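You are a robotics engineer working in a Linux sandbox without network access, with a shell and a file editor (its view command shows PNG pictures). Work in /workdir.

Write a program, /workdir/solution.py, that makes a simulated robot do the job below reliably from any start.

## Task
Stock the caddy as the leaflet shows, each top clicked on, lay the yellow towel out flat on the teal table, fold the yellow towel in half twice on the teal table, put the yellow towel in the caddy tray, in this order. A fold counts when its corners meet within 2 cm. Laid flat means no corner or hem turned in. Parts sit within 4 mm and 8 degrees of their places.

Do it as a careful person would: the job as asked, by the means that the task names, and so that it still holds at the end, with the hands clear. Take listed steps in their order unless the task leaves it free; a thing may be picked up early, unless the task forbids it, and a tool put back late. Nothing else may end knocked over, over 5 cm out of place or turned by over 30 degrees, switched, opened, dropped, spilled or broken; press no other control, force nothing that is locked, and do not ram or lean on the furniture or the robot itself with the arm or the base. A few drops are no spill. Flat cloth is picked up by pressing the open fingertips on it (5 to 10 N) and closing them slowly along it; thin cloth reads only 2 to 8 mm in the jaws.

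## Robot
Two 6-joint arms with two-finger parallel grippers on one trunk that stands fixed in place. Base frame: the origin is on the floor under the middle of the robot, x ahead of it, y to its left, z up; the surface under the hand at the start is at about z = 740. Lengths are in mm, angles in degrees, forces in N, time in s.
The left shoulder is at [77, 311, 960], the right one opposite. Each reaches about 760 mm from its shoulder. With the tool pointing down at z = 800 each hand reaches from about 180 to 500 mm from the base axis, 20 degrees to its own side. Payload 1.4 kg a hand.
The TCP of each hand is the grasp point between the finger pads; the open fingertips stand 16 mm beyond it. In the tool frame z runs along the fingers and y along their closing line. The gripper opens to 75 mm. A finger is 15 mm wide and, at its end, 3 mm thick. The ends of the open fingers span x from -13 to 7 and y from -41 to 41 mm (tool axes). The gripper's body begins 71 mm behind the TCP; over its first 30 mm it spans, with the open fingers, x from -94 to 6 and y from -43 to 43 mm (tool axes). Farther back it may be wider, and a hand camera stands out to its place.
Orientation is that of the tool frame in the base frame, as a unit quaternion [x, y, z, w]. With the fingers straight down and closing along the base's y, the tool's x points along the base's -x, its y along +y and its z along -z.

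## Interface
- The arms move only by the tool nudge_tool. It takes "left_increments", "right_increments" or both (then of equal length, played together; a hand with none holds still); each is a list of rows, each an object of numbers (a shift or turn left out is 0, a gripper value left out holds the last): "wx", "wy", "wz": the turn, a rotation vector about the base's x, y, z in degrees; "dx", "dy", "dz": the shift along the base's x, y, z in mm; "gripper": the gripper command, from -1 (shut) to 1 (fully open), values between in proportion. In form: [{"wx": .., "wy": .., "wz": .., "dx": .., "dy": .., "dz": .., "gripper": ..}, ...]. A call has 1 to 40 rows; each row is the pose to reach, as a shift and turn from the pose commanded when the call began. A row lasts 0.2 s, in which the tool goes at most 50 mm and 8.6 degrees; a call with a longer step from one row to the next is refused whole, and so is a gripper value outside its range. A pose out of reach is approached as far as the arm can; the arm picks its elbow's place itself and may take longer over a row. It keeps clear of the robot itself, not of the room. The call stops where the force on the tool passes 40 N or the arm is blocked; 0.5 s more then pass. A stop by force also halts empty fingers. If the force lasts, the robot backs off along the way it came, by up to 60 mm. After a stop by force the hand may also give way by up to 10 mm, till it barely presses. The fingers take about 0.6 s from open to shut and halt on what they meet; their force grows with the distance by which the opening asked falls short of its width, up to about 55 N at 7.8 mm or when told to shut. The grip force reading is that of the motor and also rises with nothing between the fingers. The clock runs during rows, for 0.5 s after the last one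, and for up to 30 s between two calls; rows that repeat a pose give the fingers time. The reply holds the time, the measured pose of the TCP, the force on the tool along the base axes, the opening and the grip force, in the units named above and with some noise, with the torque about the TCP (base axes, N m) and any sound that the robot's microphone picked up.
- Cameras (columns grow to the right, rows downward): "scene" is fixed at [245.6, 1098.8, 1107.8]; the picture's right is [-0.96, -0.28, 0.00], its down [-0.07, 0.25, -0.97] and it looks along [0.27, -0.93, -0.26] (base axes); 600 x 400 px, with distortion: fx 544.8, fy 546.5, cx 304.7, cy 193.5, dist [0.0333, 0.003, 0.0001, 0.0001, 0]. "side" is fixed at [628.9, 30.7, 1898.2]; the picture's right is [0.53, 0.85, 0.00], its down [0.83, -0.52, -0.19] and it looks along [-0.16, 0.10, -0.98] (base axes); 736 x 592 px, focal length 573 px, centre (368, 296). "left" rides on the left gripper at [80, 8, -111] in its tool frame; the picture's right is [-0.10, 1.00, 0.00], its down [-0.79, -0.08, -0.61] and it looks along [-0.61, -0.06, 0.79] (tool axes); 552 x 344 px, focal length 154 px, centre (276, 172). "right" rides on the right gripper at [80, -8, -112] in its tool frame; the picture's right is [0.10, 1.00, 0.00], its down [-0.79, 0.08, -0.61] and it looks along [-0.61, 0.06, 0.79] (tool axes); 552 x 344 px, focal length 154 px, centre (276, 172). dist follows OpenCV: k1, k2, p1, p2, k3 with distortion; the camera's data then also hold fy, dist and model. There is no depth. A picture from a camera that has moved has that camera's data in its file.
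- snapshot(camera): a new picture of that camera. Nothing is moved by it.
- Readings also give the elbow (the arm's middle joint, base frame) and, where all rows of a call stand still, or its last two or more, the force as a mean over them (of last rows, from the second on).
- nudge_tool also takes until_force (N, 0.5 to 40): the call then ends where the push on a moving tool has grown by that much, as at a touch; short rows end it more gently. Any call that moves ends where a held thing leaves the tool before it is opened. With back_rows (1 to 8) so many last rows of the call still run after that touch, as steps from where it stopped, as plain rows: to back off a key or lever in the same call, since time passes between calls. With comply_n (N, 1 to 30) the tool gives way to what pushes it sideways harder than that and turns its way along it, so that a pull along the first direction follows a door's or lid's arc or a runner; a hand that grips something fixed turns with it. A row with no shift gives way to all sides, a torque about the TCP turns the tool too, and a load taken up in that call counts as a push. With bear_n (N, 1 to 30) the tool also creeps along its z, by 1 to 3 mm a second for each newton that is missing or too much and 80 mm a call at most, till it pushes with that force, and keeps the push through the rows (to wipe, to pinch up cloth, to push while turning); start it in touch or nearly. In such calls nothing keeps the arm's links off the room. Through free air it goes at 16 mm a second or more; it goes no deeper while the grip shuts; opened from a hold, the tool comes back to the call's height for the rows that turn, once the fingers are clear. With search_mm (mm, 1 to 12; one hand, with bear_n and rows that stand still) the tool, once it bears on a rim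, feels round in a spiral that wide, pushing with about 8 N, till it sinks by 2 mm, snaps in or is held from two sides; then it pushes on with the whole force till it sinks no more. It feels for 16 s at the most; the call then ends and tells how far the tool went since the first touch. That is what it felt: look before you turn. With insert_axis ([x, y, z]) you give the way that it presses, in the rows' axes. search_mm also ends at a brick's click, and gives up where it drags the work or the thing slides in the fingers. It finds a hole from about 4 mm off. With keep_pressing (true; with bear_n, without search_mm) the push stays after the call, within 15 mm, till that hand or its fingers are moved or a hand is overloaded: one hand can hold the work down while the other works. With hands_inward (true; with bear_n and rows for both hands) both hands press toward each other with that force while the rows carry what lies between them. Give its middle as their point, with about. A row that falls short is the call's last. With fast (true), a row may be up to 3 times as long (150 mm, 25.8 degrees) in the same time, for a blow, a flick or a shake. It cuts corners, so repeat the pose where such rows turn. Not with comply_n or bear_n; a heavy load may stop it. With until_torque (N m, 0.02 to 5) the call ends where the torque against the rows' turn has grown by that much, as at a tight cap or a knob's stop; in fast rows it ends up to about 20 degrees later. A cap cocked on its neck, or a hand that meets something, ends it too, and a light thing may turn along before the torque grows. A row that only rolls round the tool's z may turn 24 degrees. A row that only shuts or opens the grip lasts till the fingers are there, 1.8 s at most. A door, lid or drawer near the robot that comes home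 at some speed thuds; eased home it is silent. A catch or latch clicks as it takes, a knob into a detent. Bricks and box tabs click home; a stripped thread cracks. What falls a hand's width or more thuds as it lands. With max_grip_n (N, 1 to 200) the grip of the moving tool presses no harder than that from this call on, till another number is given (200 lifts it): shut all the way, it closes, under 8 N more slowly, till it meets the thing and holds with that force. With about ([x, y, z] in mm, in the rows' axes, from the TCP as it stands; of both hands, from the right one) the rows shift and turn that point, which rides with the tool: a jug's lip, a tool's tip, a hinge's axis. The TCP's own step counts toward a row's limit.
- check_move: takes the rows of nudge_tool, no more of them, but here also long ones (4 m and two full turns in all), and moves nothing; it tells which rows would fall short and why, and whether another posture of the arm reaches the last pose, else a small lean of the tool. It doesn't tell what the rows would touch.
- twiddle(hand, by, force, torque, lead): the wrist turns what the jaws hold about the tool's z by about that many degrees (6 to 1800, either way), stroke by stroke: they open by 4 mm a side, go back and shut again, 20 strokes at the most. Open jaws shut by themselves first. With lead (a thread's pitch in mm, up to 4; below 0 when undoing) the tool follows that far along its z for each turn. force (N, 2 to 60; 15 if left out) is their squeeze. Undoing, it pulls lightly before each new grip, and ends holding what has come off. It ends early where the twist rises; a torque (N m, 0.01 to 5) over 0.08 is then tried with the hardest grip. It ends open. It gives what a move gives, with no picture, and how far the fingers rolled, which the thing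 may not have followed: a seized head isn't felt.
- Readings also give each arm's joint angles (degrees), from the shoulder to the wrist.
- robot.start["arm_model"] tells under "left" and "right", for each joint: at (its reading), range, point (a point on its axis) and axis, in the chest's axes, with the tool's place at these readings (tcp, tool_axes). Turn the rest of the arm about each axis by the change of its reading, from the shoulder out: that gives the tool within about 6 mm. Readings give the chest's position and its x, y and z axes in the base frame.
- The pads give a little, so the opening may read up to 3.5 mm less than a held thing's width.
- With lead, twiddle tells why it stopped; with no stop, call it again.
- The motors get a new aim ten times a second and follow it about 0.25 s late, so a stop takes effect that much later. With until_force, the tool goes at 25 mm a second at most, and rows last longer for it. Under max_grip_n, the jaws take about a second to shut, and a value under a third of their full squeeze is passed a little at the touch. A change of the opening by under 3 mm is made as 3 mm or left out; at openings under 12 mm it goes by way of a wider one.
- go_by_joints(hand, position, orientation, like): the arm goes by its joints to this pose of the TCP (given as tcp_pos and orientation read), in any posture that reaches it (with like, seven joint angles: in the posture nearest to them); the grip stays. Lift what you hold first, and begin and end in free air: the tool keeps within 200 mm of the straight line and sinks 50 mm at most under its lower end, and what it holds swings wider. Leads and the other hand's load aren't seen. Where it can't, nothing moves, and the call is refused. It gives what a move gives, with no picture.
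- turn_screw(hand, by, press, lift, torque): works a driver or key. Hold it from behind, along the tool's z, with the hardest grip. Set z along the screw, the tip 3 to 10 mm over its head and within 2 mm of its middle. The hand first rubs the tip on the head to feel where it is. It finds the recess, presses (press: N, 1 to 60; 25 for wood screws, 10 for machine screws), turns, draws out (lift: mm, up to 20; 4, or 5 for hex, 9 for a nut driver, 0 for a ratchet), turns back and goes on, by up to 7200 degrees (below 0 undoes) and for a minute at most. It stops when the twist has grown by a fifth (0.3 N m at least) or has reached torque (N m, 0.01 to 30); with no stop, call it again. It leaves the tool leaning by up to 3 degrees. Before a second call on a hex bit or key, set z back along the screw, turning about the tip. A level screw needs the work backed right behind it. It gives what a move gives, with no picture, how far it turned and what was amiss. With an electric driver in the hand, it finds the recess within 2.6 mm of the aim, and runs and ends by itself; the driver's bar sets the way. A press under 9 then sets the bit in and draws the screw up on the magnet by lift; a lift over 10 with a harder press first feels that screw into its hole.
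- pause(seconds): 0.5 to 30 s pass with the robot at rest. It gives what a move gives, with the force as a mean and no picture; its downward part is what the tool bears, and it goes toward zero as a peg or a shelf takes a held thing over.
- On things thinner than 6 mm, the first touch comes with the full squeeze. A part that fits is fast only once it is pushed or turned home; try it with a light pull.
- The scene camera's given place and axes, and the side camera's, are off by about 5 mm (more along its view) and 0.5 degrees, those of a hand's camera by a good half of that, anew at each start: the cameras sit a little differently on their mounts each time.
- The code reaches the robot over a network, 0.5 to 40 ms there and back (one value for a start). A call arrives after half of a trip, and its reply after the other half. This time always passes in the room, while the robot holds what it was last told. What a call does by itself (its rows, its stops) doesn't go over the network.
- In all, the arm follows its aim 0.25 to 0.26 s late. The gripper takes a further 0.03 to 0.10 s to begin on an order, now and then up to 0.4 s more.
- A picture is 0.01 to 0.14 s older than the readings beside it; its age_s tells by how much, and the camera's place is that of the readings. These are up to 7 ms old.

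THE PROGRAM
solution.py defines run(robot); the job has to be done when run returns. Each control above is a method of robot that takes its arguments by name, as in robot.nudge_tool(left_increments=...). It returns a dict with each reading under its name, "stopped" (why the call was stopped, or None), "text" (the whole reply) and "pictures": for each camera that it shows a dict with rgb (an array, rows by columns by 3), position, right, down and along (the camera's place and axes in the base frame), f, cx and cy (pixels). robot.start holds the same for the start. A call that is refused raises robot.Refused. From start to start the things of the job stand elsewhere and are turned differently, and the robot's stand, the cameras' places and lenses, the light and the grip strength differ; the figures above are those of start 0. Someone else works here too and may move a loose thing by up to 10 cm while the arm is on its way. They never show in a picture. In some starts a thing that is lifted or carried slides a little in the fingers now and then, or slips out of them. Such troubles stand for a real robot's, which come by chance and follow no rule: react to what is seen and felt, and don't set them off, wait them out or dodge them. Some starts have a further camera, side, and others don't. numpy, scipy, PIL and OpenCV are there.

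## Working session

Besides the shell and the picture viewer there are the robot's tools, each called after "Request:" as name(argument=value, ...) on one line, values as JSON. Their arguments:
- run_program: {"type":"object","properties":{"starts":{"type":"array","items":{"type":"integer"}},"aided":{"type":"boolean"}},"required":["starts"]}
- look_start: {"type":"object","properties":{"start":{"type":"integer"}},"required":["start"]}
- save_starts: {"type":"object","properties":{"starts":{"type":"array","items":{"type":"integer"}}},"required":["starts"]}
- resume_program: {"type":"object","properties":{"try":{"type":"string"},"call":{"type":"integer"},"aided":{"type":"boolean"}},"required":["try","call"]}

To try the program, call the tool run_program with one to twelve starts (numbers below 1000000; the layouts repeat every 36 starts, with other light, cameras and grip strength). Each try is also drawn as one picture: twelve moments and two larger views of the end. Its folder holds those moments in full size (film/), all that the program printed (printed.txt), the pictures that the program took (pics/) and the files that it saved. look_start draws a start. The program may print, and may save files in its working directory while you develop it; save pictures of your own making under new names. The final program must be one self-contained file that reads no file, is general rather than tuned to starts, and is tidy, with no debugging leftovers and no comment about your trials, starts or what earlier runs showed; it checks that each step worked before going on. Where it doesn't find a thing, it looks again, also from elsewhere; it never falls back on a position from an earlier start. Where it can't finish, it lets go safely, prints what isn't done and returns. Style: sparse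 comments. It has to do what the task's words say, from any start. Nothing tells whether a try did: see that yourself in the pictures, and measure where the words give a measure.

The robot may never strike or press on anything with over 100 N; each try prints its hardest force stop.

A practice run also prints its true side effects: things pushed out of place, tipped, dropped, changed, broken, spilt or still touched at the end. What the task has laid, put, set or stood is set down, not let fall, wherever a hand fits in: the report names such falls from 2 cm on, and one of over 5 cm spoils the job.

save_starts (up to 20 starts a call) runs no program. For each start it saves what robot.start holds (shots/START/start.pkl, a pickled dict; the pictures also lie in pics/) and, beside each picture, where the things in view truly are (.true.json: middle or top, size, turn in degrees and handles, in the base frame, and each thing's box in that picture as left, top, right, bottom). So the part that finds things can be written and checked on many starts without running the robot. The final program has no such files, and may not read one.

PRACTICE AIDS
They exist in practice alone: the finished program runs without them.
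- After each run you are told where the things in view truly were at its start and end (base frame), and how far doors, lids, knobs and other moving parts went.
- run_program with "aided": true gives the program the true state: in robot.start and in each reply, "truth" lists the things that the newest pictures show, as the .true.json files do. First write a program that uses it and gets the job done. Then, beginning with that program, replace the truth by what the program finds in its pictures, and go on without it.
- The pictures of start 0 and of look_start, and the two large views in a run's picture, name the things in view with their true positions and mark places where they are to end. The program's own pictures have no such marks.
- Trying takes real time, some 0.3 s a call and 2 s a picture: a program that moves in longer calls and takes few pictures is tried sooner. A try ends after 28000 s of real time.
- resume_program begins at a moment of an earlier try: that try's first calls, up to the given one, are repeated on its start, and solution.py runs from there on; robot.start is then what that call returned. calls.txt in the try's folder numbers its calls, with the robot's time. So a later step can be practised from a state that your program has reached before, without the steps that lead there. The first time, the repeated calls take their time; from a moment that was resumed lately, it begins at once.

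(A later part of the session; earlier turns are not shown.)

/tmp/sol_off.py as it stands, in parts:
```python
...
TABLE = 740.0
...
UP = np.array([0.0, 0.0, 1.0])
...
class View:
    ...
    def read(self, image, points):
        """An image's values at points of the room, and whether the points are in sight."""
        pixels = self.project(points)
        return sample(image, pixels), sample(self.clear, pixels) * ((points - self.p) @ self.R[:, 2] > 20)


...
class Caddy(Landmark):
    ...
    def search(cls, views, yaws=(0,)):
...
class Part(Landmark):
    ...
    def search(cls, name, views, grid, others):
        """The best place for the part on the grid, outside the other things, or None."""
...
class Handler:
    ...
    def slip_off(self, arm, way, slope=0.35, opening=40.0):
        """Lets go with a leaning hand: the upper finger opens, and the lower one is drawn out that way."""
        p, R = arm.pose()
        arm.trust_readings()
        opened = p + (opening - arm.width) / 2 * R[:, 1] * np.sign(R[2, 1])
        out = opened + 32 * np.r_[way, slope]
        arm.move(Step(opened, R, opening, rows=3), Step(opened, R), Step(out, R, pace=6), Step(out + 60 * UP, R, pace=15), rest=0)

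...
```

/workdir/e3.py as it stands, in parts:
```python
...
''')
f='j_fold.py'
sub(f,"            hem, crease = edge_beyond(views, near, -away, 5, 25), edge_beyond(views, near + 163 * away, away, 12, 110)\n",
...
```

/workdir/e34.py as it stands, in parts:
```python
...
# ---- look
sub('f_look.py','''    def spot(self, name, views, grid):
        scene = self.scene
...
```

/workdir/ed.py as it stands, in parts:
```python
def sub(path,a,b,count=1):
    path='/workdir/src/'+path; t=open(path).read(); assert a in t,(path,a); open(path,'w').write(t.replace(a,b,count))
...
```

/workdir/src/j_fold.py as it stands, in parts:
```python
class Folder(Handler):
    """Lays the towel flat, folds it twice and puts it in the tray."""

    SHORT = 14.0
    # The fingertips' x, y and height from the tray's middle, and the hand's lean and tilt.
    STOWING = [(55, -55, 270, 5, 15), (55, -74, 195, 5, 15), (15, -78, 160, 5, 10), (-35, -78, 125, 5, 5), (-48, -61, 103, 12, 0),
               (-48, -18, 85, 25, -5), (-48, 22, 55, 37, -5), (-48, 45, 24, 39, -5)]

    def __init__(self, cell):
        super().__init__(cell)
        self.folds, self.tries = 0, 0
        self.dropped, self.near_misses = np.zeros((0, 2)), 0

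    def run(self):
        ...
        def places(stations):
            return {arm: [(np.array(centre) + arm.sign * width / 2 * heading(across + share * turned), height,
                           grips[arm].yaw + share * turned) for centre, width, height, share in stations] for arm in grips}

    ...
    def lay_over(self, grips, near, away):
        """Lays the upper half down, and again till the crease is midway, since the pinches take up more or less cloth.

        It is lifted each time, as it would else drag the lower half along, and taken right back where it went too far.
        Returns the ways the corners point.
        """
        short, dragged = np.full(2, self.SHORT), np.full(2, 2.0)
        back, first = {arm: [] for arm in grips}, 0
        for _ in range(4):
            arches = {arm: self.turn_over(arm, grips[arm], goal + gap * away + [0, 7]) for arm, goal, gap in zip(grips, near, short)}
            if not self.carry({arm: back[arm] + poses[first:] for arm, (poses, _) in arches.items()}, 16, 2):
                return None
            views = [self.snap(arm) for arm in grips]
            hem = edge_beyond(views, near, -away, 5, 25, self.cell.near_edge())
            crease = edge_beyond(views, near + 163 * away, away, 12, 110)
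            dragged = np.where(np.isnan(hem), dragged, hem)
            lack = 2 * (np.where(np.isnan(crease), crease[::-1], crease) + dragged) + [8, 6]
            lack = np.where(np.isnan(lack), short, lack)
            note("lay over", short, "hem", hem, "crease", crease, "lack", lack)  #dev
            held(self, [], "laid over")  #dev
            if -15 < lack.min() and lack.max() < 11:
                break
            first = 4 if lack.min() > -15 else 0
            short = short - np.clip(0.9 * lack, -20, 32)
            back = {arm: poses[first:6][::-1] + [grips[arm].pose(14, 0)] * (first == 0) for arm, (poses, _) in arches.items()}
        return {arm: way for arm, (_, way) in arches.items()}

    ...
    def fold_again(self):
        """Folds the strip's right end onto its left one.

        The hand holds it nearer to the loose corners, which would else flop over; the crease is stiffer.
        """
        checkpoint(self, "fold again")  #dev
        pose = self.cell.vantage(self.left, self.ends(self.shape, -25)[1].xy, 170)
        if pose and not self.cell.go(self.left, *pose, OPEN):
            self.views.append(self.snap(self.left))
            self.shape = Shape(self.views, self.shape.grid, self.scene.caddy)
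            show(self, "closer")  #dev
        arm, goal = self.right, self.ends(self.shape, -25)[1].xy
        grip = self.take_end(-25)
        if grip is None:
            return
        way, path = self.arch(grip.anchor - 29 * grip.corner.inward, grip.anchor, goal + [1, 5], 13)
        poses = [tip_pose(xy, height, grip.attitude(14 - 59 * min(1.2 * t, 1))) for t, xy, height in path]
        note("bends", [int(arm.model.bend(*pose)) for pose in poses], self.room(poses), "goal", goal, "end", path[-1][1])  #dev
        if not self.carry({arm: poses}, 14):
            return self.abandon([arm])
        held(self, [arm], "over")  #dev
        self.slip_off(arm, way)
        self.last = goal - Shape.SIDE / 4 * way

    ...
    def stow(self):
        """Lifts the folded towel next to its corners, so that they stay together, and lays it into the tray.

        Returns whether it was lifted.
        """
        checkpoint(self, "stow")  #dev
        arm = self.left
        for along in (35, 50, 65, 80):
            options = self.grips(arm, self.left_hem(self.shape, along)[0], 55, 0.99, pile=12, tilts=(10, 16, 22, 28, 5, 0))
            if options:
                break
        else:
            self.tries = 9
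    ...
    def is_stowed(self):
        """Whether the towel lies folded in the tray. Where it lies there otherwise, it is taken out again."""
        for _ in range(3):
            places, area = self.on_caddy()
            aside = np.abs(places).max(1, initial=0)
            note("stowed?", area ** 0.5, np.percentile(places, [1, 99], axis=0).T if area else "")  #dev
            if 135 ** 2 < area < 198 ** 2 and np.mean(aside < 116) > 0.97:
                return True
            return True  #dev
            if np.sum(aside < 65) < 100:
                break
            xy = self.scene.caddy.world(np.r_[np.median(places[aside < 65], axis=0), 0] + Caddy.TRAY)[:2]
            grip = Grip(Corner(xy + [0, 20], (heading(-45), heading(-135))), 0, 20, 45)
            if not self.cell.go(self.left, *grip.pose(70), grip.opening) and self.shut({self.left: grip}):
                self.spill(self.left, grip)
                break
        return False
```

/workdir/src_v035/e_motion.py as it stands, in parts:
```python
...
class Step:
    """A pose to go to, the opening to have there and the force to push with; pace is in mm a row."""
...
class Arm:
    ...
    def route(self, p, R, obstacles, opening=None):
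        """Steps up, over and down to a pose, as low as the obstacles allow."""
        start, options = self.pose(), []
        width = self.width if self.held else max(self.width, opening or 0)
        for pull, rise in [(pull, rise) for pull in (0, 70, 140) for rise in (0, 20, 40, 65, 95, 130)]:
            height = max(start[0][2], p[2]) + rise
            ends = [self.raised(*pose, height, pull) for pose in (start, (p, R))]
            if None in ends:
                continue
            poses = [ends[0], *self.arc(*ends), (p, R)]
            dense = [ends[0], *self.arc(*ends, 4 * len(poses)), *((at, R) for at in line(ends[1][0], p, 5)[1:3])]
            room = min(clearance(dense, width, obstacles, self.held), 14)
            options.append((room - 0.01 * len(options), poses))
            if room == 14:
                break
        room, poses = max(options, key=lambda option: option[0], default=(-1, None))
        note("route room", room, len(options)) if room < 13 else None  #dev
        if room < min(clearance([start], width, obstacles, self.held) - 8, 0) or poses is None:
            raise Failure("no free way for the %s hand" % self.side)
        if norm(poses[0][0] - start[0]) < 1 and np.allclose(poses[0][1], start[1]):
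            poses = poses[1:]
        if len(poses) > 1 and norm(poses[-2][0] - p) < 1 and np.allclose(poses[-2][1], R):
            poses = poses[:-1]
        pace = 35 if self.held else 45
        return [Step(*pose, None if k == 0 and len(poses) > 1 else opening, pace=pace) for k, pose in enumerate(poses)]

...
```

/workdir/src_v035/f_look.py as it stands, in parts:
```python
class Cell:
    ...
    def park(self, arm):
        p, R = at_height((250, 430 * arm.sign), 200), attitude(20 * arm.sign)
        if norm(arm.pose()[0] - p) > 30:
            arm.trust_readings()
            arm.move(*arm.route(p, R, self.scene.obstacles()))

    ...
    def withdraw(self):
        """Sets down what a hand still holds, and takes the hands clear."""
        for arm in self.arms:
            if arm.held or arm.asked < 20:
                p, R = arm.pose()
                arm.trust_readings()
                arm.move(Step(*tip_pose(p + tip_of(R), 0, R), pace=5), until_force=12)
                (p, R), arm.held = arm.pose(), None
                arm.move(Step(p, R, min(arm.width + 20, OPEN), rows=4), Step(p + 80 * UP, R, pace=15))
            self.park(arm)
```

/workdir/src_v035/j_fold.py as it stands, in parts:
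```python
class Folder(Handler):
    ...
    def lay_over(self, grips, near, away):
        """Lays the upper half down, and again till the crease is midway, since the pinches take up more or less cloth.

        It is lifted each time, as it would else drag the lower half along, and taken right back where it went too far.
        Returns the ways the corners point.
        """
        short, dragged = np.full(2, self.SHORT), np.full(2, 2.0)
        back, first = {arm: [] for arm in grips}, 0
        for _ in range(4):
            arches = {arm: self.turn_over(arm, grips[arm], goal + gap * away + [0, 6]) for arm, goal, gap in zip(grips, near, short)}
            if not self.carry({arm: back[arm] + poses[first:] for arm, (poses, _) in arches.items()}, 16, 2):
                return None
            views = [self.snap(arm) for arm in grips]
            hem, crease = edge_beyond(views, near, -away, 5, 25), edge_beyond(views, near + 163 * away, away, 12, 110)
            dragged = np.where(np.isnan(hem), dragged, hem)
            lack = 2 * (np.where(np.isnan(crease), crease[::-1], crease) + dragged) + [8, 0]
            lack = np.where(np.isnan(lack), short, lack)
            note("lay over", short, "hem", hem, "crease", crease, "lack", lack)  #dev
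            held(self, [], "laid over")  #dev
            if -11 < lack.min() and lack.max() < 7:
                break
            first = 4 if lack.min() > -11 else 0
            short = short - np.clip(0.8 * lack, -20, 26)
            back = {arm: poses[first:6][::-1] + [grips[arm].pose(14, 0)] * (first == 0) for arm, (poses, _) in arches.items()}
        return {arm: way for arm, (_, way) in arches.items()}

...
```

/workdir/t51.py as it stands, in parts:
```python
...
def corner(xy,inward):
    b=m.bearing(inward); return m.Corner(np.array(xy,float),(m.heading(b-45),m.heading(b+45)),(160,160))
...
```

View /workdir/v/a.png

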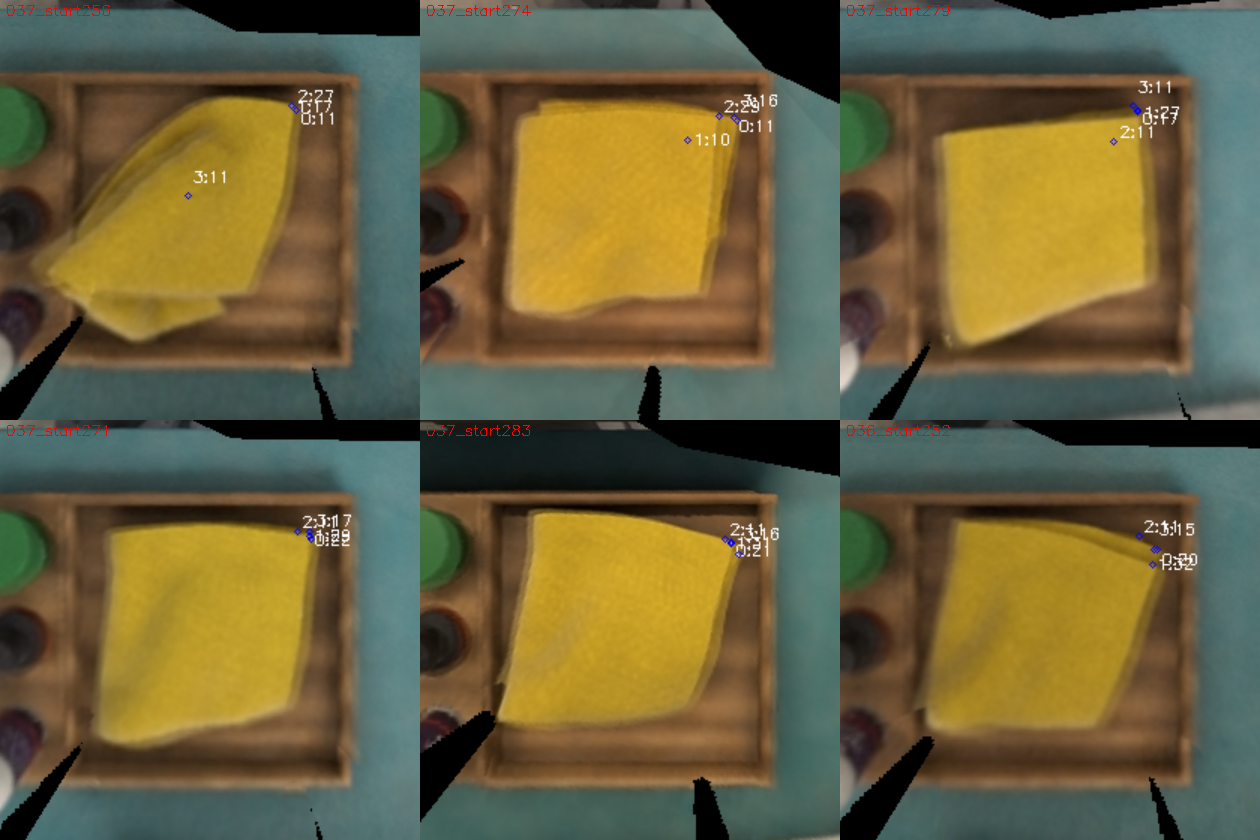

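```bash
cd /workdir; python3 - <<'E'
import cv2,glob,numpy as np,re
out=[]
for run in sorted(glob.glob('runs/03[3-7]_*')):
    fs=sorted(glob.glob(f'{run}/*_end.png'))
    if not fs: continue
    im=cv2.imread(fs[-1]).astype(float); b,g,r=im.transpose(2,0,1)
    m=np.uint8((g>0.72*r)&(b<0.55*g)&(r>70)&(r>g*0.95)); m=cv2.morphologyEx(m,cv2.MORPH_OPEN,np.ones((9,9)))
    n,l,s,_=cv2.connectedComponentsWithStats(m); m=l==1+np.argmax(s[1:,4])
    pts=np.float32(np.argwhere(m))*1.25; (c,sz,a)=cv2.minAreaRect(pts)
    S=re.findall(r'\] end .*SPREAD ([\d.]+)',open(run+'/notes.txt').read())[-1]
    out.append((m.sum()*1.25**2/np.prod(sz),run[5:],S,np.round(sz)))
for o in sorted(out)[:14]: print(o)
E
```

```text
(np.float64(0.7352563074600219), '037_start256', '115.26', array([157., 244.]))
(np.float64(0.7712275229752239), '035_start243', '13.04', array([176., 200.]))
(np.float64(0.7839077135556394), '035_start229', '22.67', array([183., 179.]))
(np.float64(0.8018902331204979), '034_start112', '17.49', array([189., 180.]))
(np.float64(0.8028645833333333), '033_start99', '16.97', array([180., 200.]))
(np.float64(0.8080368352034014), '033_start77', '21.59', array([199., 188.]))
(np.float64(0.8147732457067214), '033_start85', '25.00', array([194., 198.]))
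(np.float64(0.8172088260260708), '033_start79', '15.81', array([179., 195.]))
(np.float64(0.8199808721882187), '033_start73', '27.02', array([188., 188.]))
(np.float64(0.8206863669525842), '034_start146', '22.36', array([177., 196.]))
(np.float64(0.8220328219655066), '037_start279', '34.00', array([184., 186.]))
(np.float64(0.8273829316995714), '035_start231', '21.63', array([194., 187.]))
(np.float64(0.8300449708542551), '037_start271', '13.42', array([177., 197.]))
(np.float64(0.8309903863595138), '035_start228', '17.89', array([186., 185.]))
```

```bash
cd /workdir; python3 - <<'E'
import cv2,glob,numpy as np,re
out=[]
for run in sorted(glob.glob('runs/03[3-7]_*')):
    fs=sorted(glob.glob(f'{run}/*_end.png'))
    if not fs: continue
    im=cv2.imread(fs[-1]).astype(float); b,g,r=im.transpose(2,0,1)
    m=np.uint8((g>0.72*r)&(b<0.55*g)&(r>70)&(r>g*0.95)); m=cv2.morphologyEx(m,cv2.MORPH_OPEN,np.ones((9,9)))
    n,l,s,_=cv2.connectedComponentsWithStats(m); m=l==1+np.argmax(s[1:,4])
    pts=np.float32(np.argwhere(m))*1.25; ev=np.sqrt(12*np.linalg.eigvalsh(np.cov(pts.T)))
    S=re.findall(r'\] end .*SPREAD ([\d.]+)',open(run+'/notes.txt').read())[-1]
    out.append((round(-ev[1]/ev[0],2),run[5:],S,np.round(ev)))
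for o in sorted(out)[:8]: print(o)
E
grep -n "^def \|^class " src/b_view.py src/c_scene.py
```

```text
(np.float64(-1.6), '037_start256', '115.26', array([132., 212.]))
(np.float64(-1.28), '035_start243', '13.04', array([147., 189.]))
(np.float64(-1.27), '035_start229', '22.67', array([143., 181.]))
(np.float64(-1.23), '034_start146', '22.36', array([153., 187.]))
(np.float64(-1.22), '033_start73', '27.02', array([155., 189.]))
(np.float64(-1.22), '034_start112', '17.49', array([150., 183.]))
(np.float64(-1.21), '033_start79', '15.81', array([153., 185.]))
(np.float64(-1.21), '033_start99', '16.97', array([155., 188.]))
src/b_view.py:3:def finger(side, opening):
src/b_view.py:14:def sample(image, pixels):
src/b_view.py:21:def blur(image, sigma):
src/b_view.py:25:def disc(radius):
src/b_view.py:30:def mean_under(image, kernel):
src/b_view.py:34:def paint(mask, pixels, value, grow=0):
src/b_view.py:41:def find_edges(image, at, normals, span, weights=None):
src/b_view.py:54:class Trunk:
src/b_view.py:69:class View:
src/b_view.py:180:class Grid:
src/b_view.py:217:def fit_fingers(views):
src/c_scene.py:6:class Landmark:
src/c_scene.py:46:class TableEdge(Landmark):
src/c_scene.py:59:class Caddy(Landmark):
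src/c_scene.py:131:def support(view, match, within=1.2):
src/c_scene.py:138:def equations(view, points, normals, found, trust, scale=0.6):
src/c_scene.py:145:class Scene:
```

```bash
cd /workdir; cp -r src src_v037; python3 - <<'E'
from ed import *
sub('e_motion.py',"height = max(start[0][2], p[2]) + rise","height = max(min(start[0][2], TABLE + 270), p[2]) + rise")
sub('f_look.py',"""Step(p + 80 * UP, R, pace=15))
            self.park(arm)""","""Step(p + 80 * UP, R, pace=15))
        for arm in self.arms:
            self.park(arm)""")
sub('j_fold.py',"""        if grip is None:
            return False
        lift = [""","""        if grip is None:
            return False
        if arm.width < self.FOUR_LAYERS and self.tries < 7:
            self.slip_off(arm, -grip.corner.inward, 1.0)
            return False
        lift = [""")
sub('j_fold.py',"    SHORT = 14.0\n","    SHORT = 14.0\n    FOUR_LAYERS = 9.8\n")
sub('j_fold.py',"""        Returns whether it was lifted.
""","""        Returns whether it was lifted; it isn't where the jaws' width tells that they missed the lowest layer.
""")
sub('j_fold.py',"goal + gap * away + [0, 7]","goal + gap * away + [0, 6]")
sub('j_fold.py',"goal + [1, 5], 13","goal + [1, 3], 13")
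sub('j_fold.py',"if -15 < lack.min() and lack.max() < 11:","if -12 < lack.min() and lack.max() < 11:")
sub('j_fold.py',"first = 4 if lack.min() > -15 else 0","first = 4 if lack.min() > -12 else 0")
sub('j_fold.py',"""np.mean(aside < 116) > 0.97:
                return True
            return True  #dev
""","""np.mean(aside < 116) > 0.97 and np.linalg.cond(np.cov(places.T)) < 2.1:
                return True
""")
E
python3 t62.py '03[67]*' | cut -c1-220; tail -30 runs/037_start268/notes.txt | cut -c1-220
```

```text
036_start252
    take left yaw -29 tilt 31 al 0.97 bite 29.00 [605.6 65.9] moved [-1.1 -3.8] angle 105 true 3 at [-0.7 1.5 3. ]
    take right yaw 32 tilt 25 al 0.97 bite 29.00 [ 610.5 -260.4] moved [-4.4 1.4] angle 87 true 0 at [-3.3 2.6 9. ]
    L low [-3. -2.]    top [ 36. -12.  13.]sh  14 hem   4 cr  -1 lack  11 | R low [4. 0.]      top [30. 25. 18.]   sh  14 hem  -4 cr  16 lack  32 |
    L low [-8. -2.]    top [ 31. -13.  14.]sh   4 hem   9 cr  -8 lack   8 | R low [-1.  2.]    top [ 7. 23. 18.]   sh -15 hem   0 cr   1 lack  12 |
    L low [-12.  -2.]  top [ 27. -14.  14.]sh  -4 hem  13 cr -11 lack  10 | R low [-3.  1.]    top [-3. 25. 18.]   sh -26 hem   1 cr  -6 lack  -3 |
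     over [('left', 4.0,  ([292., 54., 12.])), ('right', 2.8,  ([ 271., -221., 10.])
    L low [-11.  -1.]  top [ 9.  0. 20.]                                  | R low [-6.  2.]    top [-15.  13.  12.]                               |
036_start253
    take left yaw -37 tilt 25 al 0.97 bite 29.00 [595.4 91.9] moved [-3.4 0.6] angle 83 true 2 at [-7.2 -1.6 3. ]
    take right yaw 32 tilt 18 al 0.97 bite 29.00 [ 582.4 -233.9] moved [-2.4 2.4] angle 92 true 1 at [-5.1 -0.5 3. ]
    L low [-3. -3.]    top [37. -3. 16.]   sh  14 hem   4 cr  10 lack  34 | R low [1. 1.]      top [34. 24. 11.]   sh  14 hem   2 cr  12 lack  35 |
    L low [-7. -1.]    top [ 8. -4. 17.]   sh -17 hem   6 cr  -5 lack   8 | R low [0. 1.]      top [ 4. 24. 11.]   sh -18 hem   1 cr  -6 lack  -2 |
     over [('left', 2.6,  ([261., 91., 12.])), ('right', 3.4,  ([ 256., -190., 11.])
    L low [-10.  -1.]  top [-2.  2. 13.]                                  | R low [-5.  1.]    top [ 1. 15. 26.]                                  |
036_start255
    take left yaw -20 tilt 31 al 0.87 bite 29.00 [600.8 88.4] moved [-2.5 0.2] angle 83 true 2 at [-6.1 -2. 3. ]
    take right yaw 30 tilt 18 al 0.97 bite 29.00 [ 597.8 -240. ] moved [-1.6 0.4] angle 82 true 1 at [-5.1 2.2 3. ]
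    L low [-2. -1.]    top [ 35. -11.  18.]sh  14 hem   2 cr  -3 lack   4 | R low [-1.  0.]    top [45. 31. 14.]   sh  14 hem   2 cr   2 lack  15 |
    L low [-3.  0.]    top [ 30. -12.  18.]sh  10 hem   4 cr   2 lack  19 | R low [-5. -1.]    top [36. 31. 14.]   sh   1 hem   6 cr  -7 lack   6 |
    L low [-9. -1.]    top [ 19. -12.  17.]sh  -6 hem   9 cr  -7 lack   9 | R low [-11.   1.]  top [34. 27. 12.]   sh  -4 hem  12 cr -14 lack   4 |
     over [('left', 2.8,  ([274., 72., 13.])), ('right', 3.4,  ([ 291., -203., 12.])
    L low [-15.  -3.]  top [ 6.  6. 12.]                                  | R low [-18.  -2.]  top [-1. 18. 21.]                                  |
037_start256
    take left yaw -23 tilt 37 al 0.87 bite 35.00 [654.4 84.5] moved [-2.1 2.1] angle 88 true 0 at [-4.7 -2.2 3. ]
    take right yaw 17 tilt 31 al 0.87 bite 35.00 [ 658.2 -238.2] moved [-1.9 2.5] angle 76 true 1 at [-2.7 3. 6. ]
    L low [-18.  -1.]  top [ 63. -20.  15.]sh  14 hem  19 cr -25 lack  -4 | R low [-14.   6.]  top [57. 32. 12.]   sh  14 hem  15 cr -17 lack   2 |
     over [('left', 3.0,  ([362., 65., 16.])), ('right', 1.1,  ([ 390., -199., 15.])
    L low [-32.   1.]  top [-1. 10. 12.]                                  | R low [-24.   7.]  top [-3. 14.  9.]                                  |
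036_start257
    take left yaw -29 tilt 25 al 0.97 bite 29.00 [581. 96.4] moved [-1.8 -1.6] angle 88 true 2 at [-3.7 -1.2 3. ]
    take right yaw 18 tilt 18 al 0.87 bite 29.00 [ 598.5 -230.7] moved [-0.8 1.5] angle 88 true 1 at [-4.3 2.8 9. ]
    L low [-3. -3.]    top [35.  3. 18.]   sh  14 hem   4 cr  10 lack  34 | R low [-5.  2.]    top [37. 35. 23.]   sh  14 hem   6 cr  -4 lack  10 |
    L low [-14.  -5.]  top [12.  3. 15.]   sh -17 hem   5 cr -12 lack  -7 | R low [-8.  2.]    top [31. 35. 22.]   sh   5 hem   9 cr  -9 lack   8 |
     over [('left', 2.4,  ([251., 69., 12.])), ('right', 2.6,  ([ 292., -206., 12.])
    L low [-12.  -2.]  top [ 1.  8. 12.]                                  | R low [-14.  -1.]  top [-4. 15.  9.]                                  |
036_start258
    take left yaw -4 tilt 31 al 0.71 bite 34.00 [594.6 59.9] moved [0.2 0.3] angle 85 true 2 at [-9.7 -1.4 4. ]
    take right yaw 28 tilt 18 al 0.97 bite 29.00 [ 596.5 -265.8] moved [-0.9 1.8] angle 85 true 1 at [-4.5 2.8 5. ]
    L low [-3. -2.]    top [ 34. -27.  15.]sh  14 hem   3 cr  -6 lack   0 | R low [0. 2.]      top [37. 27. 18.]   sh  14 hem   1 cr  -3 lack   4 |
     over [('left', 3.9,  ([292., 31., 15.])), ('right', 2.5,  ([ 308., -235., 14.])
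    L low [-15.   2.]  top [-3.  9. 16.]                                  | R low [-4.  4.]    top [-3. 18. 10.]                                  |
036_start260
    take left yaw -21 tilt 31 al 0.87 bite 29.00 [610.7 89.3] moved [-1.5 0.3] angle 91 true 0 at [-4.1 -0.9 3. ]
    take right yaw 18 tilt 18 al 0.87 bite 29.00 [ 611.8 -235.4] moved [-1.3 1.4] angle 80 true 1 at [-4.5 3.7 7. ]
    L low [ -9. -18.]  top [103.  12.  16.]                               | R low [ 27. -15.]  top [145.  34.  25.]                               |
036_start260
    take left yaw -14 tilt 31 al 0.87 bite 29.00 [610.6 79.9] moved [-0.1 0.5] angle 94 true 0 at [-2.5 -1.7 3. ]
    take right yaw 27 tilt 18 al 0.97 bite 29.00 [ 609.7 -253.6] moved [-1. 0.8] angle 89 true 1 at [-0.7 5.6 3. ]
    L low [  5. -15.]  top [ 276. -101.    3.]                               | R low [ 29. -15.]  top [72. -5.  6.]                                  |
036_start260
    take left yaw -12 tilt 31 al 0.87 bite 36.00 [602.8 95.1] moved [-2.2 0.8] angle 92 true 0 at [ 1.5 -2. 3. ]
    take right yaw 36 tilt 25 al 0.97 bite 36.00 [ 617.6 -235.2] moved [-3.8 2.8] angle 94 true 1 at [-3.8 2.2 11. ]
    L low [-10.  -2.]  top [ 47. -32.  11.]sh  14 hem  12 cr -14 lack   2 | R low [0. 1.]      top [46. 39. 29.]   sh  14 hem   1 cr  -0 lack   9 |
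     over [('left', 4.6,  ([311., 61., 14.])), ('right', 2.4,  ([ 329., -199., 14.])
    L low [-34.   5.]  top [ 0.  8. 14.]                                  | R low [-14.   9.]  top [ 0. 13.  9.]                                  |
036_start261
    take left yaw -59 tilt 31 al 0.97 bite 29.00 [579.5 67.9] moved [-2.7 -3.6] angle 96 true 2 at [-2.9 1.2 10. ]
    take right yaw 31 tilt 18 al 0.97 bite 29.00 [ 588.5 -262. ] moved [-1.9 1.2] angle 86 true 1 at [-3.7 2.2 5. ]
    L low [2. 2.]      top [41. -9. 27.]   sh  14 hem  -1 cr  12 lack  28 | R low [2. 3.]      top [33. 27. 16.]   sh  14 hem  -2 cr  16 lack  35 |
    L low [-1.  2.]    top [ 18. -11.  28.]sh -11 hem   2 cr  -2 lack   6 | R low [-2.  4.]    top [ 4. 26. 17.]   sh -18 hem   1 cr  -2 lack   6 |
     over [('left', 3.4,  ([266., 48., 14.])), ('right', 2.5,  ([ 263., -233., 11.])
    L low [-11.   1.]  top [ 2.  3. 14.]                                  | R low [-2.  2.]    top [-10.  10.  12.]                               |
036_start262
    take left yaw -33 tilt 25 al 0.97 bite 29.00 [600.1 91.5] moved [-1.6 -0.9] angle 85 true 3 at [-6.1 -0.9 3. ]
    take right yaw 23 tilt 18 al 0.87 bite 29.00 [ 596. -233.3] moved [0. 0.9] angle 92 true 2 at [-3.6 4.2 10. ]
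    L low [0. 0.]      top [ 34. -10.  12.]sh  14 hem   0 cr  13 lack  32 | R low [-3.  4.]    top [41. 27. 19.]   sh  14 hem   4 cr   2 lack  20 |
    L low [-4.  0.]    top [  7. -11.  12.]sh -15 hem   4 cr  -9 lack  -5 | R low [-6.  4.]    top [25. 27. 19.]   sh  -4 hem   8 cr  -5 lack  14 |
    L low [-6.  0.]    top [15. -9. 11.]   sh -11 hem   6 cr -10 lack  -3 | R low [-12.   4.]  top [19. 27. 19.]   sh -17 hem  13 cr -14 lack   6 |
     over [('left', 3.4,  ([273., 72., 11.])), ('right', 2.7,  ([ 269., -207., 13.])
    L low [-7.  0.]    top [10. -3. 24.]                                  | R low [-15.   3.]  top [-6. 12. 21.]                                  |
036_start263
    take left yaw -64 tilt 25 al 0.97 bite 29.00 [592.3 98.5] moved [-1. -2.9] angle 81 true 2 at [-7.6 2.2 3. ]
    take right yaw 17 tilt 18 al 0.87 bite 29.00 [ 589. -231.7] moved [-1.9 2. ] angle 85 true 1 at [-7.5 3.5 10. ]
    L low [4. 0.]      top [ 38. -13.  13.]sh  14 hem  -2 cr  13 lack  27 | R low [6. 2.]      top [33. 21. 24.]   sh  14 hem  -5 cr  10 lack  17 |
    L low [ 0. -1.]    top [ 18. -12.  15.]sh -11 hem   2 cr  -2 lack   5 | R low [1. 9.]      top [13. 13. 22.]   sh  -2 hem  -2 cr   6 lack  15 |
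    L low [-3. -1.]    top [ 16. -10.  14.]sh -15 hem   4 cr  -4 lack   6 | R low [-1. 11.]    top [ 2. 12. 22.]   sh -16 hem  -0 cr  -3 lack   2 |
     over [('left', 3.1,  ([270., 93., 13.])), ('right', 2.8,  ([ 259., -188., 10.])
    L low [-9. -1.]    top [ 1.  2. 13.]                                  | R low [-2. 11.]    top [-8.  2. 18.]                                  |
036_start266
    take left yaw -15 tilt 31 al 0.87 bite 29.00 [605.4 85.3] moved [ 0. -0.9] angle 91 true 0 at [-4.9 -0.7 3. ]
    take right yaw 29 tilt 18 al 0.97 bite 29.00 [ 606. -246.9] moved [-0.2 1.6] angle 89 true 1 at [-1.2 3.1 3. ]
    L low [-5. -1.]    top [ 35. -12.  17.]sh  14 hem   6 cr  -6 lack   6 | R low [ 2. -1.]    top [34. 27. 13.]   sh  14 hem  -0 cr  14 lack  37 |
    L low [-10.  -2.]  top [ 33. -10.  17.]sh   9 hem  11 cr -10 lack   6 | R low [-2. -1.]    top [ 7. 28. 13.]   sh -18 hem   3 cr  -4 lack   6 |
     over [('left', 1.9,  ([296., 66., 12.])), ('right', 1.5,  ([ 278., -212., 11.])
    L low [-15.  -1.]  top [ 9.  9. 18.]                                  | R low [-12.  -1.]  top [-6. 15. 19.]                                  |
036_start269
    take left yaw -34 tilt 47 al 0.97 bite 29.00 [592. -71.1] moved [ 1.4 -1.8] angle 87 true 2 at [-5.6 1.5 11. ]
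    take right yaw 34 tilt 18 al 0.97 bite 29.00 [ 593.9 -396.5] moved [1.9 3.1] angle 95 true 1 at [-7. -1. 6.]
    L low [2. 0.]      top [ 35. -22.  27.]sh  14 hem  -2 cr   3 lack   8 | R low [-1.  1.]    top [43. 25. 16.]   sh  14 hem   2 cr  -3 lack   7 |
     over [('left', 2.9,  ([298., -90., 18.])), ('right', 3.6,  ([ 307., -363., 13.])
    L low [-6.  8.]    top [ 6. -1.  9.]                                  | R low [-13.   7.]  top [-1. 15. 15.]                                  |
037_start271
    take left yaw -20 tilt 31 al 0.87 bite 35.00 [617.3 72.2] moved [-0.3 -0.9] angle 83 true 3 at [-7. -0.7 3. ]
    take right yaw 36 tilt 25 al 0.97 bite 35.00 [ 611.7 -252.9] moved [-2.7 2.6] angle 96 true 0 at [-3.1 0.8 11. ]
    L low [ 1. -6.]    top [ 38. -21.  13.]sh  14 hem  -0 cr  -1 lack   6 | R low [ 6. -1.]    top [37. 38. 22.]   sh  14 hem  -5 cr  18 lack  33 |
    L low [ 1. -5.]    top [ 32. -19.  13.]sh   8 hem  -0 cr   0 lack   8 | R low [4. 0.]      top [10. 38. 21.]   sh -16 hem  -3 cr   3 lack   6 |
     over [('left', 4.3,  ([313., 46., 14.])), ('right', 3.5,  ([ 293., -218., 12.])
    L low [-4. -1.]    top [ 3. -3. 20.]                                  | R low [6. 0.]      top [-7. 17. 10.]                                  |
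037_start274
    take left yaw -8 tilt 43 al 0.87 bite 35.00 [595.7 -59.4] moved [-0.9 0.7] angle 96 true 2 at [-0. -2.8 3. ]
    take right yaw 31 tilt 25 al 0.97 bite 35.00 [ 610.3 -391.7] moved [-1.8 1. ] angle 89 true 1 at [-1.8 3.2 3. ]
    L low [2. 1.]      top [ 36. -32.  12.]sh  14 hem  -1 cr  -5 lack  -3 | R low [-2.  1.]    top [44. 39. 11.]   sh  14 hem   2 cr -12 lack -14 |
     over [('left', 4.3,  ([ 304., -106., 16.])), ('right', 4.7,  ([ 322., -363., 13.])
    L low [-6.  0.]    top [-15.   9.   7.]                               | R low [-28.   2.]  top [-22.  17.   5.]                               |
037_start274
    take left yaw 0 tilt 43 al 0.71 bite 35.00 [606.7 -31.1] moved [-1.4 1.5] angle 87 true 0 at [-3.5 -2.9 5. ]
    take right yaw 28 tilt 25 al 0.97 bite 35.00 [ 601.7 -363.9] moved [-2.2 1. ] angle 92 true 3 at [-2.7 3.4 3. ]
    L low [-3.  0.]    top [ 33. -39.  10.]sh  14 hem   2 cr -16 lack -19 | R low [2. 1.]      top [39. 32. 13.]   sh  14 hem  -1 cr   3 lack   9 |
    L low [-2.  0.]    top [ 46. -35.  10.]sh  31 hem   2 cr  -5 lack   2 | R low [7. 3.]      top [25. 29. 13.]   sh   6 hem  -4 cr  -1 lack  -5 |
     over [('left', 4.3,  ([323., -69., 13.])), ('right', 4.3,  ([ 303., -328., 13.])
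    L low [-7.  2.]    top [-8.  7. 14.]                                  | R low [-9.  3.]    top [-5. 12. 19.]                                  |
037_start275
    take left yaw -33 tilt 31 al 0.97 bite 35.00 [593.7 73.1] moved [-2.6 -3.6] angle 93 true 0 at [-2.1 0.5 8. ]
    take right yaw 33 tilt 18 al 0.97 bite 35.00 [ 591.9 -250.3] moved [-1.1 1.2] angle 92 true 1 at [-1.8 2.1 8. ]
    L low [-2.  0.]    top [ 41. -12.  29.]sh  14 hem   5 cr   5 lack  28 | R low [3. 3.]      top [38. 36. 21.]   sh  14 hem  -2 cr  15 lack  33 |
    L low [-9. -1.]    top [ 22. -10.  29.]sh -11 hem   9 cr -10 lack   7 | R low [1. 2.]      top [10. 38. 21.]   sh -16 hem  -1 cr  -4 lack  -3 |
     over [('left', 2.8,  ([276., 54., 15.])), ('right', 3.2,  ([ 272., -217., 11.])
    L low [-12.   0.]  top [-1.  3. 11.]                                  | R low [-3.  1.]    top [-8. 15. 15.]                                  |
037_start277
    take left yaw -29 tilt 37 al 0.97 bite 35.00 [602.8 1.4] moved [ 0.1 -2.2] angle 91 true 3 at [-3. -0.7 3. ]
    take right yaw 35 tilt 18 al 0.97 bite 35.00 [ 600.5 -326.5] moved [-0.5 2.6] angle 94 true 0 at [-2. 0.3 7. ]
    L low [-11.  -2.]  top [ 54. -24.  13.]sh  14 hem  11 cr -13 lack   4 | R low [3. 2.]      top [38. 29. 26.]   sh  14 hem  -1 cr   6 lack  17 |
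    L low [-18.  -2.]  top [ 55. -24.  14.]sh  10 hem  18 cr -21 lack   2 | R low [2. 3.]      top [22. 29. 24.]   sh  -1 hem  -0 cr   6 lack  16 |
    L low [-23.  -3.]  top [ 58. -24.  15.]sh   8 hem  22 cr -24 lack   4 | R low [0. 3.]      top [11. 28. 24.]   sh -16 hem   1 cr  -1 lack   5 |
     over [('left', 4.2,  ([307., -28., 15.])), ('right', 3.6,  ([ 283., -298., 13.])
    L low [-31.   0.]  top [-5. -1. 17.]                                  | R low [2. 7.]      top [-7.  5. 10.]                                  |
037_start279
    take left yaw 25 tilt 0 al 0.97 bite 29.00 [315.9 70.7] moved [-2.4 2.3] angle 95 true 2 at [ 1.7 -1.3 3. ]
    take right yaw -27 tilt 0 al 0.97 bite 29.00 [ 305.7 -260.8] moved [1.8 0.3] angle 90 true 1 at [0.7 4.2 3. ]
    L low [ 13. -14.]  top [327.  -4.   3.]                               | R low [ 19. -11.]  top [325.  -7.   4.]                               |
037_start279
    take left yaw -30 tilt 43 al 0.97 bite 35.00 [657.9 55.5] moved [-1.8 -2. ] angle 94 true 3 at [-0.9 0.2 3. ]
    take right yaw 28 tilt 31 al 0.97 bite 35.00 [ 655.8 -278.1] moved [-1.7 1.1] angle 90 true 0 at [-1.9 2.7 4. ]
    L low [-9. -3.]    top [ 57. -26.  16.]sh  14 hem  10 cr  -9 lack  10 | R low [1. 1.]      top [49. 28. 13.]   sh  14 hem   5 cr  -6 lack   4 |
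     over [('left', 4.6,  ([373., 27., 18.])), ('right', 3.8,  ([ 375., -237., 14.])
    L low [-13.   1.]  top [ 3.  3. 21.]                                  | R low [-20.   2.]  top [ 0. 13. 17.]                                  |
036_start280
    take left yaw -30 tilt 43 al 0.97 bite 29.00 [659.6 83.8] moved [ 1.2 -1.7] angle 92 true 3 at [-1.4 2.8 3. ]
    take right yaw 30 tilt 31 al 0.97 bite 29.00 [ 660.1 -247.1] moved [-0.9 0.2] angle 92 true 2 at [-1.6 3.7 5. ]
    L low [-8. -4.]    top [ 50. -13.  16.]sh  14 hem   0 cr -13 lack -20 | R low [12. -2.]    top [20. 27. 17.]   sh  14 hem -12 cr  13 lack   9 |
    L low [-13.  -5.]  top [ 73. -10.  15.]sh  32 hem  -4 cr  -2 lack  -5 | R low [12.  0.]    top [12. 26. 17.]   sh   6 hem -14 cr  10 lack   1 |
     over [('left', 2.2,  ([388., 68., 17.])), ('right', 2.0,  ([ 355., -208., 10.])
    L low [-24.  -6.]  top [24.  9. 18.]                                  | R low [14. -4.]    top [-2. 14. 11.]                                  |
036_start280
    take left yaw -25 tilt 37 al 0.97 bite 29.00 [644.2 110.2] moved [ 1.1 -1.3] angle 89 true 2 at [-2.9 -0.1 3. ]
    take right yaw 31 tilt 31 al 0.97 bite 29.00 [ 660. -224.1] moved [0. 0.8] angle 88 true 3 at [-2.6 5.1 7. ]
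    L low [  9. -13.]  top [327.  -1.   7.]                               | R low [ -2. -18.]  top [327.   1.  10.]                               |
036_start280
    take left yaw -33 tilt 43 al 0.97 bite 29.00 [659.1 81.6] moved [ 0.5 -2.7] angle 88 true 2 at [-5.1 0.9 7. ]
    take right yaw 19 tilt 31 al 0.87 bite 29.00 [ 662.8 -252.2] moved [-3.2 2.2] angle 83 true 3 at [-3.1 5.9 10. ]
    L low [ 8. -1.]    top [ 29. -11.  16.]sh  14 hem  -6 cr  16 lack  25 | R low [-2.  4.]    top [40. 28. 26.]   sh  14 hem   3 cr  -3 lack   8 |
    L low [ 5. -1.]    top [ 10. -10.  19.]sh  -9 hem  -5 cr   6 lack   8 | R low [-5.  3.]    top [35. 29. 26.]   sh   7 hem   5 cr  -7 lack   3 |
     over [('left', 1.1,  ([339., 61., 13.])), ('right', 2.2,  ([ 360., -213., 15.])
037_start283
    take left yaw -31 tilt 37 al 0.97 bite 35.00 [611.6 35.2] moved [ 1.3 -0.5] angle 79 true 3 at [-2.6 -1.8 6. ]
    take right yaw 32 tilt 18 al 0.97 bite 35.00 [ 600.2 -287.7] moved [1.1 3.2] angle 93 true 0 at [-3. 0.4 4. ]
    L low [-9. -2.]    top [ 41. -17.  13.]sh  14 hem   8 cr  -1 lack  21 | R low [ 4. -3.]    top [35. 38. 22.]   sh  14 hem  -1 cr  18 lack  40 |
    L low [-13.  -2.]  top [ 26. -15.  13.]sh  -5 hem  10 cr -14 lack   1 | R low [ 3. -2.]    top [ 2. 38. 21.]   sh -18 hem  -2 cr   5 lack  11 |
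     over [('left', 4.2,  ([309., 29., 9.])), ('right', 1.9,  ([ 278., -239., 11.])
    L low [-22.  -3.]  top [16.  3. 22.]                                  | R low [-1. -2.]    top [-3. 16. 15.]                                  |
037_start284
    take left yaw -18 tilt 31 al 0.87 bite 35.00 [598.1 40.6] moved [-1.1 -1.2] angle 88 true 3 at [-4.3 -0.4 9. ]
    take right yaw 35 tilt 18 al 0.97 bite 35.00 [ 605.3 -288.3] moved [0.5 1.5] angle 88 true 0 at [-5. 3.7 3. ]
    L low [-3. -2.]    top [ 34. -23.  27.]sh  14 hem   6 cr   4 lack  27 | R low [ 3. -2.]    top [39. 36.  8.]   sh  14 hem  -1 cr  11 lack  25 |
    L low [-12.  -4.]  top [ 20. -22.  27.]sh -10 hem  14 cr -16 lack   6 | R low [1. 0.]      top [16. 32.  9.]   sh  -9 hem   1 cr   3 lack  14 |
    L low [-15.  -2.]  top [ 18. -25.  27.]sh -16 hem  16 cr -19 lack   1 | R low [-2.  0.]    top [ 7. 32. 10.]   sh -22 hem   3 cr  -4 lack   5 |
     over [('left', 2.2,  ([269., 12., 13.])), ('right', 2.6,  ([ 275., -258., 11.])
    L low [-17.   1.]  top [-1.  3. 13.]                                  | R low [-6.  1.]    top [-7. 17. 18.]                                  |
037_start285
    take left yaw -16 tilt 37 al 0.87 bite 35.00 [594.3 -7.9] moved [-1.8 2. ] angle 82 true 2 at [-4.4 -4.2 11. ]
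    take right yaw 20 tilt 18 al 0.87 bite 35.00 [ 607.6 -337.2] moved [-3.6 1.3] angle 88 true 1 at [-2.8 1.8 4. ]
    L low [-11.  -2.]  top [ 52. -28.  28.]sh  14 hem  10 cr -15 lack  -1 | R low [1. 1.]      top [38. 33. 12.]   sh  14 hem   0 cr   4 lack  15 |
    L low [-20.  -6.]  top [ 60. -23.  26.]sh  14 hem  18 cr -20 lack   5 | R low [-2.  2.]    top [28. 32. 11.]   sh   1 hem   2 cr  -4 lack   3 |
     over [('left', 2.8,  ([302., -45., 13.])), ('right', 3.7,  ([ 298., -309., 12.])
    L low [-37.  -6.]  top [8. 1. 6.]                                     | R low [-6.  3.]    top [-5. 14. 17.]                                  |
037_start286
    take left yaw -33 tilt 25 al 0.97 bite 35.00 [589.4 97.8] moved [-1.3 0. ] angle 82 true 2 at [-5.4 -1.5 3. ]
    take right yaw 34 tilt 18 al 0.97 bite 35.00 [ 589.3 -231.3] moved [-2.8 2.5] angle 83 true 1 at [-7.8 0. 10. ]
    L low [-2. -2.]    top [ 47. -18.  16.]sh  14 hem   3 cr   2 lack  19 | R low [4. 1.]      top [43. 28. 23.]   sh  14 hem   0 cr  -1 lack   4 |
    L low [-3. -2.]    top [ 27. -15.  17.]sh  -3 hem   4 cr  -3 lack  10 | R low [3. 0.]      top [41. 28. 24.]   sh  11 hem   2 cr   0 lack  10 |
     over [('left', 3.8,  ([276., 78., 15.])), ('right', 4.0,  ([ 299., -189., 13.])
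    L low [-2.  0.]    top [10. -2. 18.]                                  | R low [-4.  1.]    top [ 9.  6. 10.]                                  |
037_start287
    take left yaw -33 tilt 31 al 0.97 bite 35.00 [609.8 76.7] moved [-1.5 -2.2] angle 92 true 3 at [-5.3 0.9 5. ]
    take right yaw 32 tilt 18 al 0.97 bite 35.00 [ 600.6 -249.7] moved [-0.7 0.3] angle 90 true 0 at [-1.8 3.8 8. ]
    L low [1. 0.]      top [ 36. -18.  16.]sh  14 hem   1 cr   7 lack  23 | R low [-11.  10.]  top [57. 26. 26.]   sh  14 hem  12 cr -14 lack   1 |
    L low [-2.  0.]    top [ 18. -19.  18.]sh  -7 hem   4 cr  -5 lack   6 | R low [-14.   8.]  top [54. 28. 23.]   sh  13 hem  14 cr -12 lack  10 |
     over [('left', 4.3,  ([292., 60., 11.])), ('right', 2.0,  ([ 312., -210., 13.])
    L low [3. 1.]      top [ 4. -5. 19.]                                  | R low [-22.   6.]  top [ 8. 12.  9.]                                  |
[299 466s 1501r] stretch 325.12 309.51 [-0.2 -2.2  0.6] [-0.5  2.3 -1.5]
[302 466s 1505r] taut [('left', 3.3, array([311.,  21., 368.])), ('right', 3.3, array([ 308., -289.,  367.]))] (333 -294 362) (344 -277 96) (317 45 114) (318 27 341)
[302 466s 1505r] lay 1 215 578.00
[303 468s 1516r] course left [-16, -21, 3, -17, 20]
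[307 477s 1560r] laid [('left', 3.3, array([577.,  17.,  12.])), ('right', 3.3, array([ 576., -288.,   12.]))] (583 -295 8) (324 -279 6) (351 48 3) (566 23 7)
[308 480s 1570r] checkpoint pass
[311 483s 1577r] shape (578 -300 6) (328 -279 6) (353 47 3) (565 26 12) open 0.83 top 22.00 area 0.84 SPREAD 413.56
[311 483s 1577r] flat? [295.1 323.4 276.1 333.2] stray 12.15 area 0.84 [93.8 94.8 83.6 94.9]
[311 483s 1577r] pair 3.60 [352.   50.3] [ 327.5 -282. ] 4.89
[314 488s 1585r] agrees [0. 0.]
[314 488s 1585r] agrees [0. 0.]
[314 488s 1586r] take left yaw 7 tilt 0 al 0.87 bite 29.00 [352.   50.3] moved [ 0.2 -0.5] angle 93 true 2 at [ 1.  -3.2  3. ]
[314 488s 1586r] take right yaw -30 tilt 0 al 0.97 bite 29.00 [ 327.5 -282. ] moved [ 1.3 -0.9] angle 93 true 1 at [-0.6  3.5  6. ]
[316 495s 1605r] shut [(4.0, array([-1.8,  4.4,  2.1]), np.float64(8.6)), (3.5, array([-3. , -4. ,  2.6]), np.float64(10.9))]
[319 497s 1614r] taken [('left', 3.3, array([359.,  24.,   8.])), ('right', 3.5, array([ 343., -262.,   10.]))] (577 -300 6) (342 -260 17) (352 25 6) (562 26 12)
[322 504s 1638r] stretch 324.75 314.68 [ 1.9 -1.5  1.1] [1. 2. 0.]
[325 504s 1642r] taut [('left', 2.0, array([310.,  23., 367.])), ('right', 3.3, array([ 307., -292.,  367.]))] (355 -324 88) (308 -292 376) (310 21 365) (343 -1 60)
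[325 504s 1642r] lay -1 655.00 282.00
[326 507s 1652r] stopped: stopped in row 8 (left hand): the held thing left the tool; the commanded pose is now the measured one
[326 507s 1652r] ABANDON [('left', 0.0), ('right', 3.3)]
[327 510s 1665r] route room -1 0
[327 510s 1665r] FAILURE ile "solution.py", line 1346, in park
    arm.move(*arm.route(p, R, self.scene.obstacles()))
              ~~~~~~~~~^^^^^^^^^^^^^^^^^^^^^^^^^^^^^^
  File "solution.py", line 1144, in route
    raise Failure("no free way for the %s hand" % self.side)
<run_path>.Failure: no free way for the left hand

[327 510s 1670r] route room -1 0
[327 510s 1675r] route room -1 0
```

```bash
cd /workdir; python3 - <<'E'
from ed import *
sub('j_fold.py',"goal + gap * away + [0, 6]","goal + gap * away + [0, 4]")
sub('j_fold.py',"+ dragged) + [8, 6]","+ dragged) + [8, 3]")
E
cat > t79.py <<'E'
import re,glob,sys
for pat in sys.argv[1:]:
  for run in sorted(glob.glob('runs/'+pat),key=lambda s:(s.split('_')[0],int(s.split('start')[1]))):
    s=''
    for l in open(run+'/notes.txt'):
        m=re.search(r'flat\? .*stray (\S+) area (\S+)',l)
        if m and float(m[2])>0.0: s+=' %s'%m[2][-3:] if m[2]<'1' else ' 1.0'
        m=re.search(r'\] lay (-?1) ',l)
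        if m: s+='>' if m[1]=='1' else '<'
        if '] drag' in l: s+='D'
        if 'ABANDON' in l: s+='A'
        if '] peel' in l: s+='P'
        if 'fold plans' in l: s+='F' if 'True' in l else 'f'
    print('%-8s'%run[5:].replace('start',''),s)
E
python3 t79.py '03[3-7]*'
```

```text
033_73    .28< .48> .92< .99F .51 .51 .26
033_74    .32D .65> .88< .99F .52 .52 .26
033_76    .38< .49> 1.0F .52 .51 .27
033_77    .32< .50> .99F .52 .52 .26
033_79    .32< .50> 1.0F .52 .52 .26
033_80    .36< .48> .99F .51 .51 .26
033_85    .35< .57> .99> .99F .52 .52 .27
033_87    .31< .49 .50< .38D .38> .38D .40< .43> .99F
033_94   
033_99    .30D .56D .54>A .54< .73> 1.0F .51 .50 .26
033_100  
033_141   .28< .52D .52> .99F .51 .51 .27
034_112   .38< .50< .40D .38> .40< .48> .98F .51 .49 .26
034_116   .35< .50> 1.0F
034_120   .30D .66> .98F
034_123  
034_127   .31< .49> 1.0F
034_130   .27> .74< 1.0F .51 .51 .27
034_131   .31< .59> 1.0F
034_145  
034_146   .34D .65> .79< .99F .52 .51 .28
034_149  
034_150   .35< .49 .49> .98F
034_153   .39< .48> .99F
035_218   .34D .65> .93< 1.0F .50 .50 .26 .26 .26 .26 .26 .26 .26P .37< .95> .99F
035_220   .38< .49> 1.0F .51 .51 .27
035_223   .32< .50> .51> 1.0F .52 .50 .26
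035_228   .30D .66> .98F .59> .51P .34< .48< .99F .50 .51 .51 .26
035_229   .35< .48> .99F .51 .51 .26
035_231   .31< .48> .99F .51 .51 .26
035_234   .38< .51> 1.0F 1.0F .52 .50 .27
035_236   .30< .50> .99F .50 .51 .51 .26
035_238   .28 .29< .54> 1.0F .51 .50 .26
035_243   .31D .55D .63> .99F .51 .50 .26
035_246   .37< .36> .41< .53> 1.0F .52 .50 .26
035_249   .28< .49> .99FA .58PP< 1.0F 1.0FA .61P .50> .89D .95> .92< 1.0F .54PP> .54P .32< .54>
036_252   .35< .50> 1.0F .52 .51 .26
036_253   .29< .49> .99F .50 .51 .26
036_255   .34< .49> .99F .50 .51 .27
036_257   .32< .48> 1.0F .51 .50 .26
036_258   .35< .49> .99F .51 .52 .51 .27
036_260   .35< .48> .96FA .54< 1.0FA .66< 1.0F .50 .50 .27
036_261   .39< .48 .48> .99F .51 .51 .27
036_262   .33< .55> .99F .51 .51 .25
036_263   .39< .49> .99F .50 .50 .27
036_266   .30< .48> .94< 1.0F .51 .51 .25
036_269   .31D .69< .76> .99F .51 .51 .27
036_280   .31D .61D .61>A .63> .91< 1.0F .54> .54PP .31> .65< 1.0F> 1.0F
037_256   .38< .50> .96F .51 .51 .27
037_268   .30D .77< .78> .92< .92> .92> .84<A
037_271   .31< .52> .99F .51 .51 .26
037_274   .28> .75< 1.0F .54> .52P .41< .99F .52 .52 .27
037_275   .32< .58> .99F .51 .51 .26
037_277   .31< .48> 1.0F .51 .51 .51 .25
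037_279   .30D .32< .49 .49> .83> .99F< 1.0F .51 .51 .26
037_283   .34< .56>A .43D .44> .96F .51 .51 .25
037_284   .38< .48> 1.0F .52 .51 .25
037_285   .28D .60< .78> 1.0F .51 .51 .26
037_286   .38< .49> .99F .51 .51 .27
037_287   .30< .50> 1.0F .51 .51 .26
```

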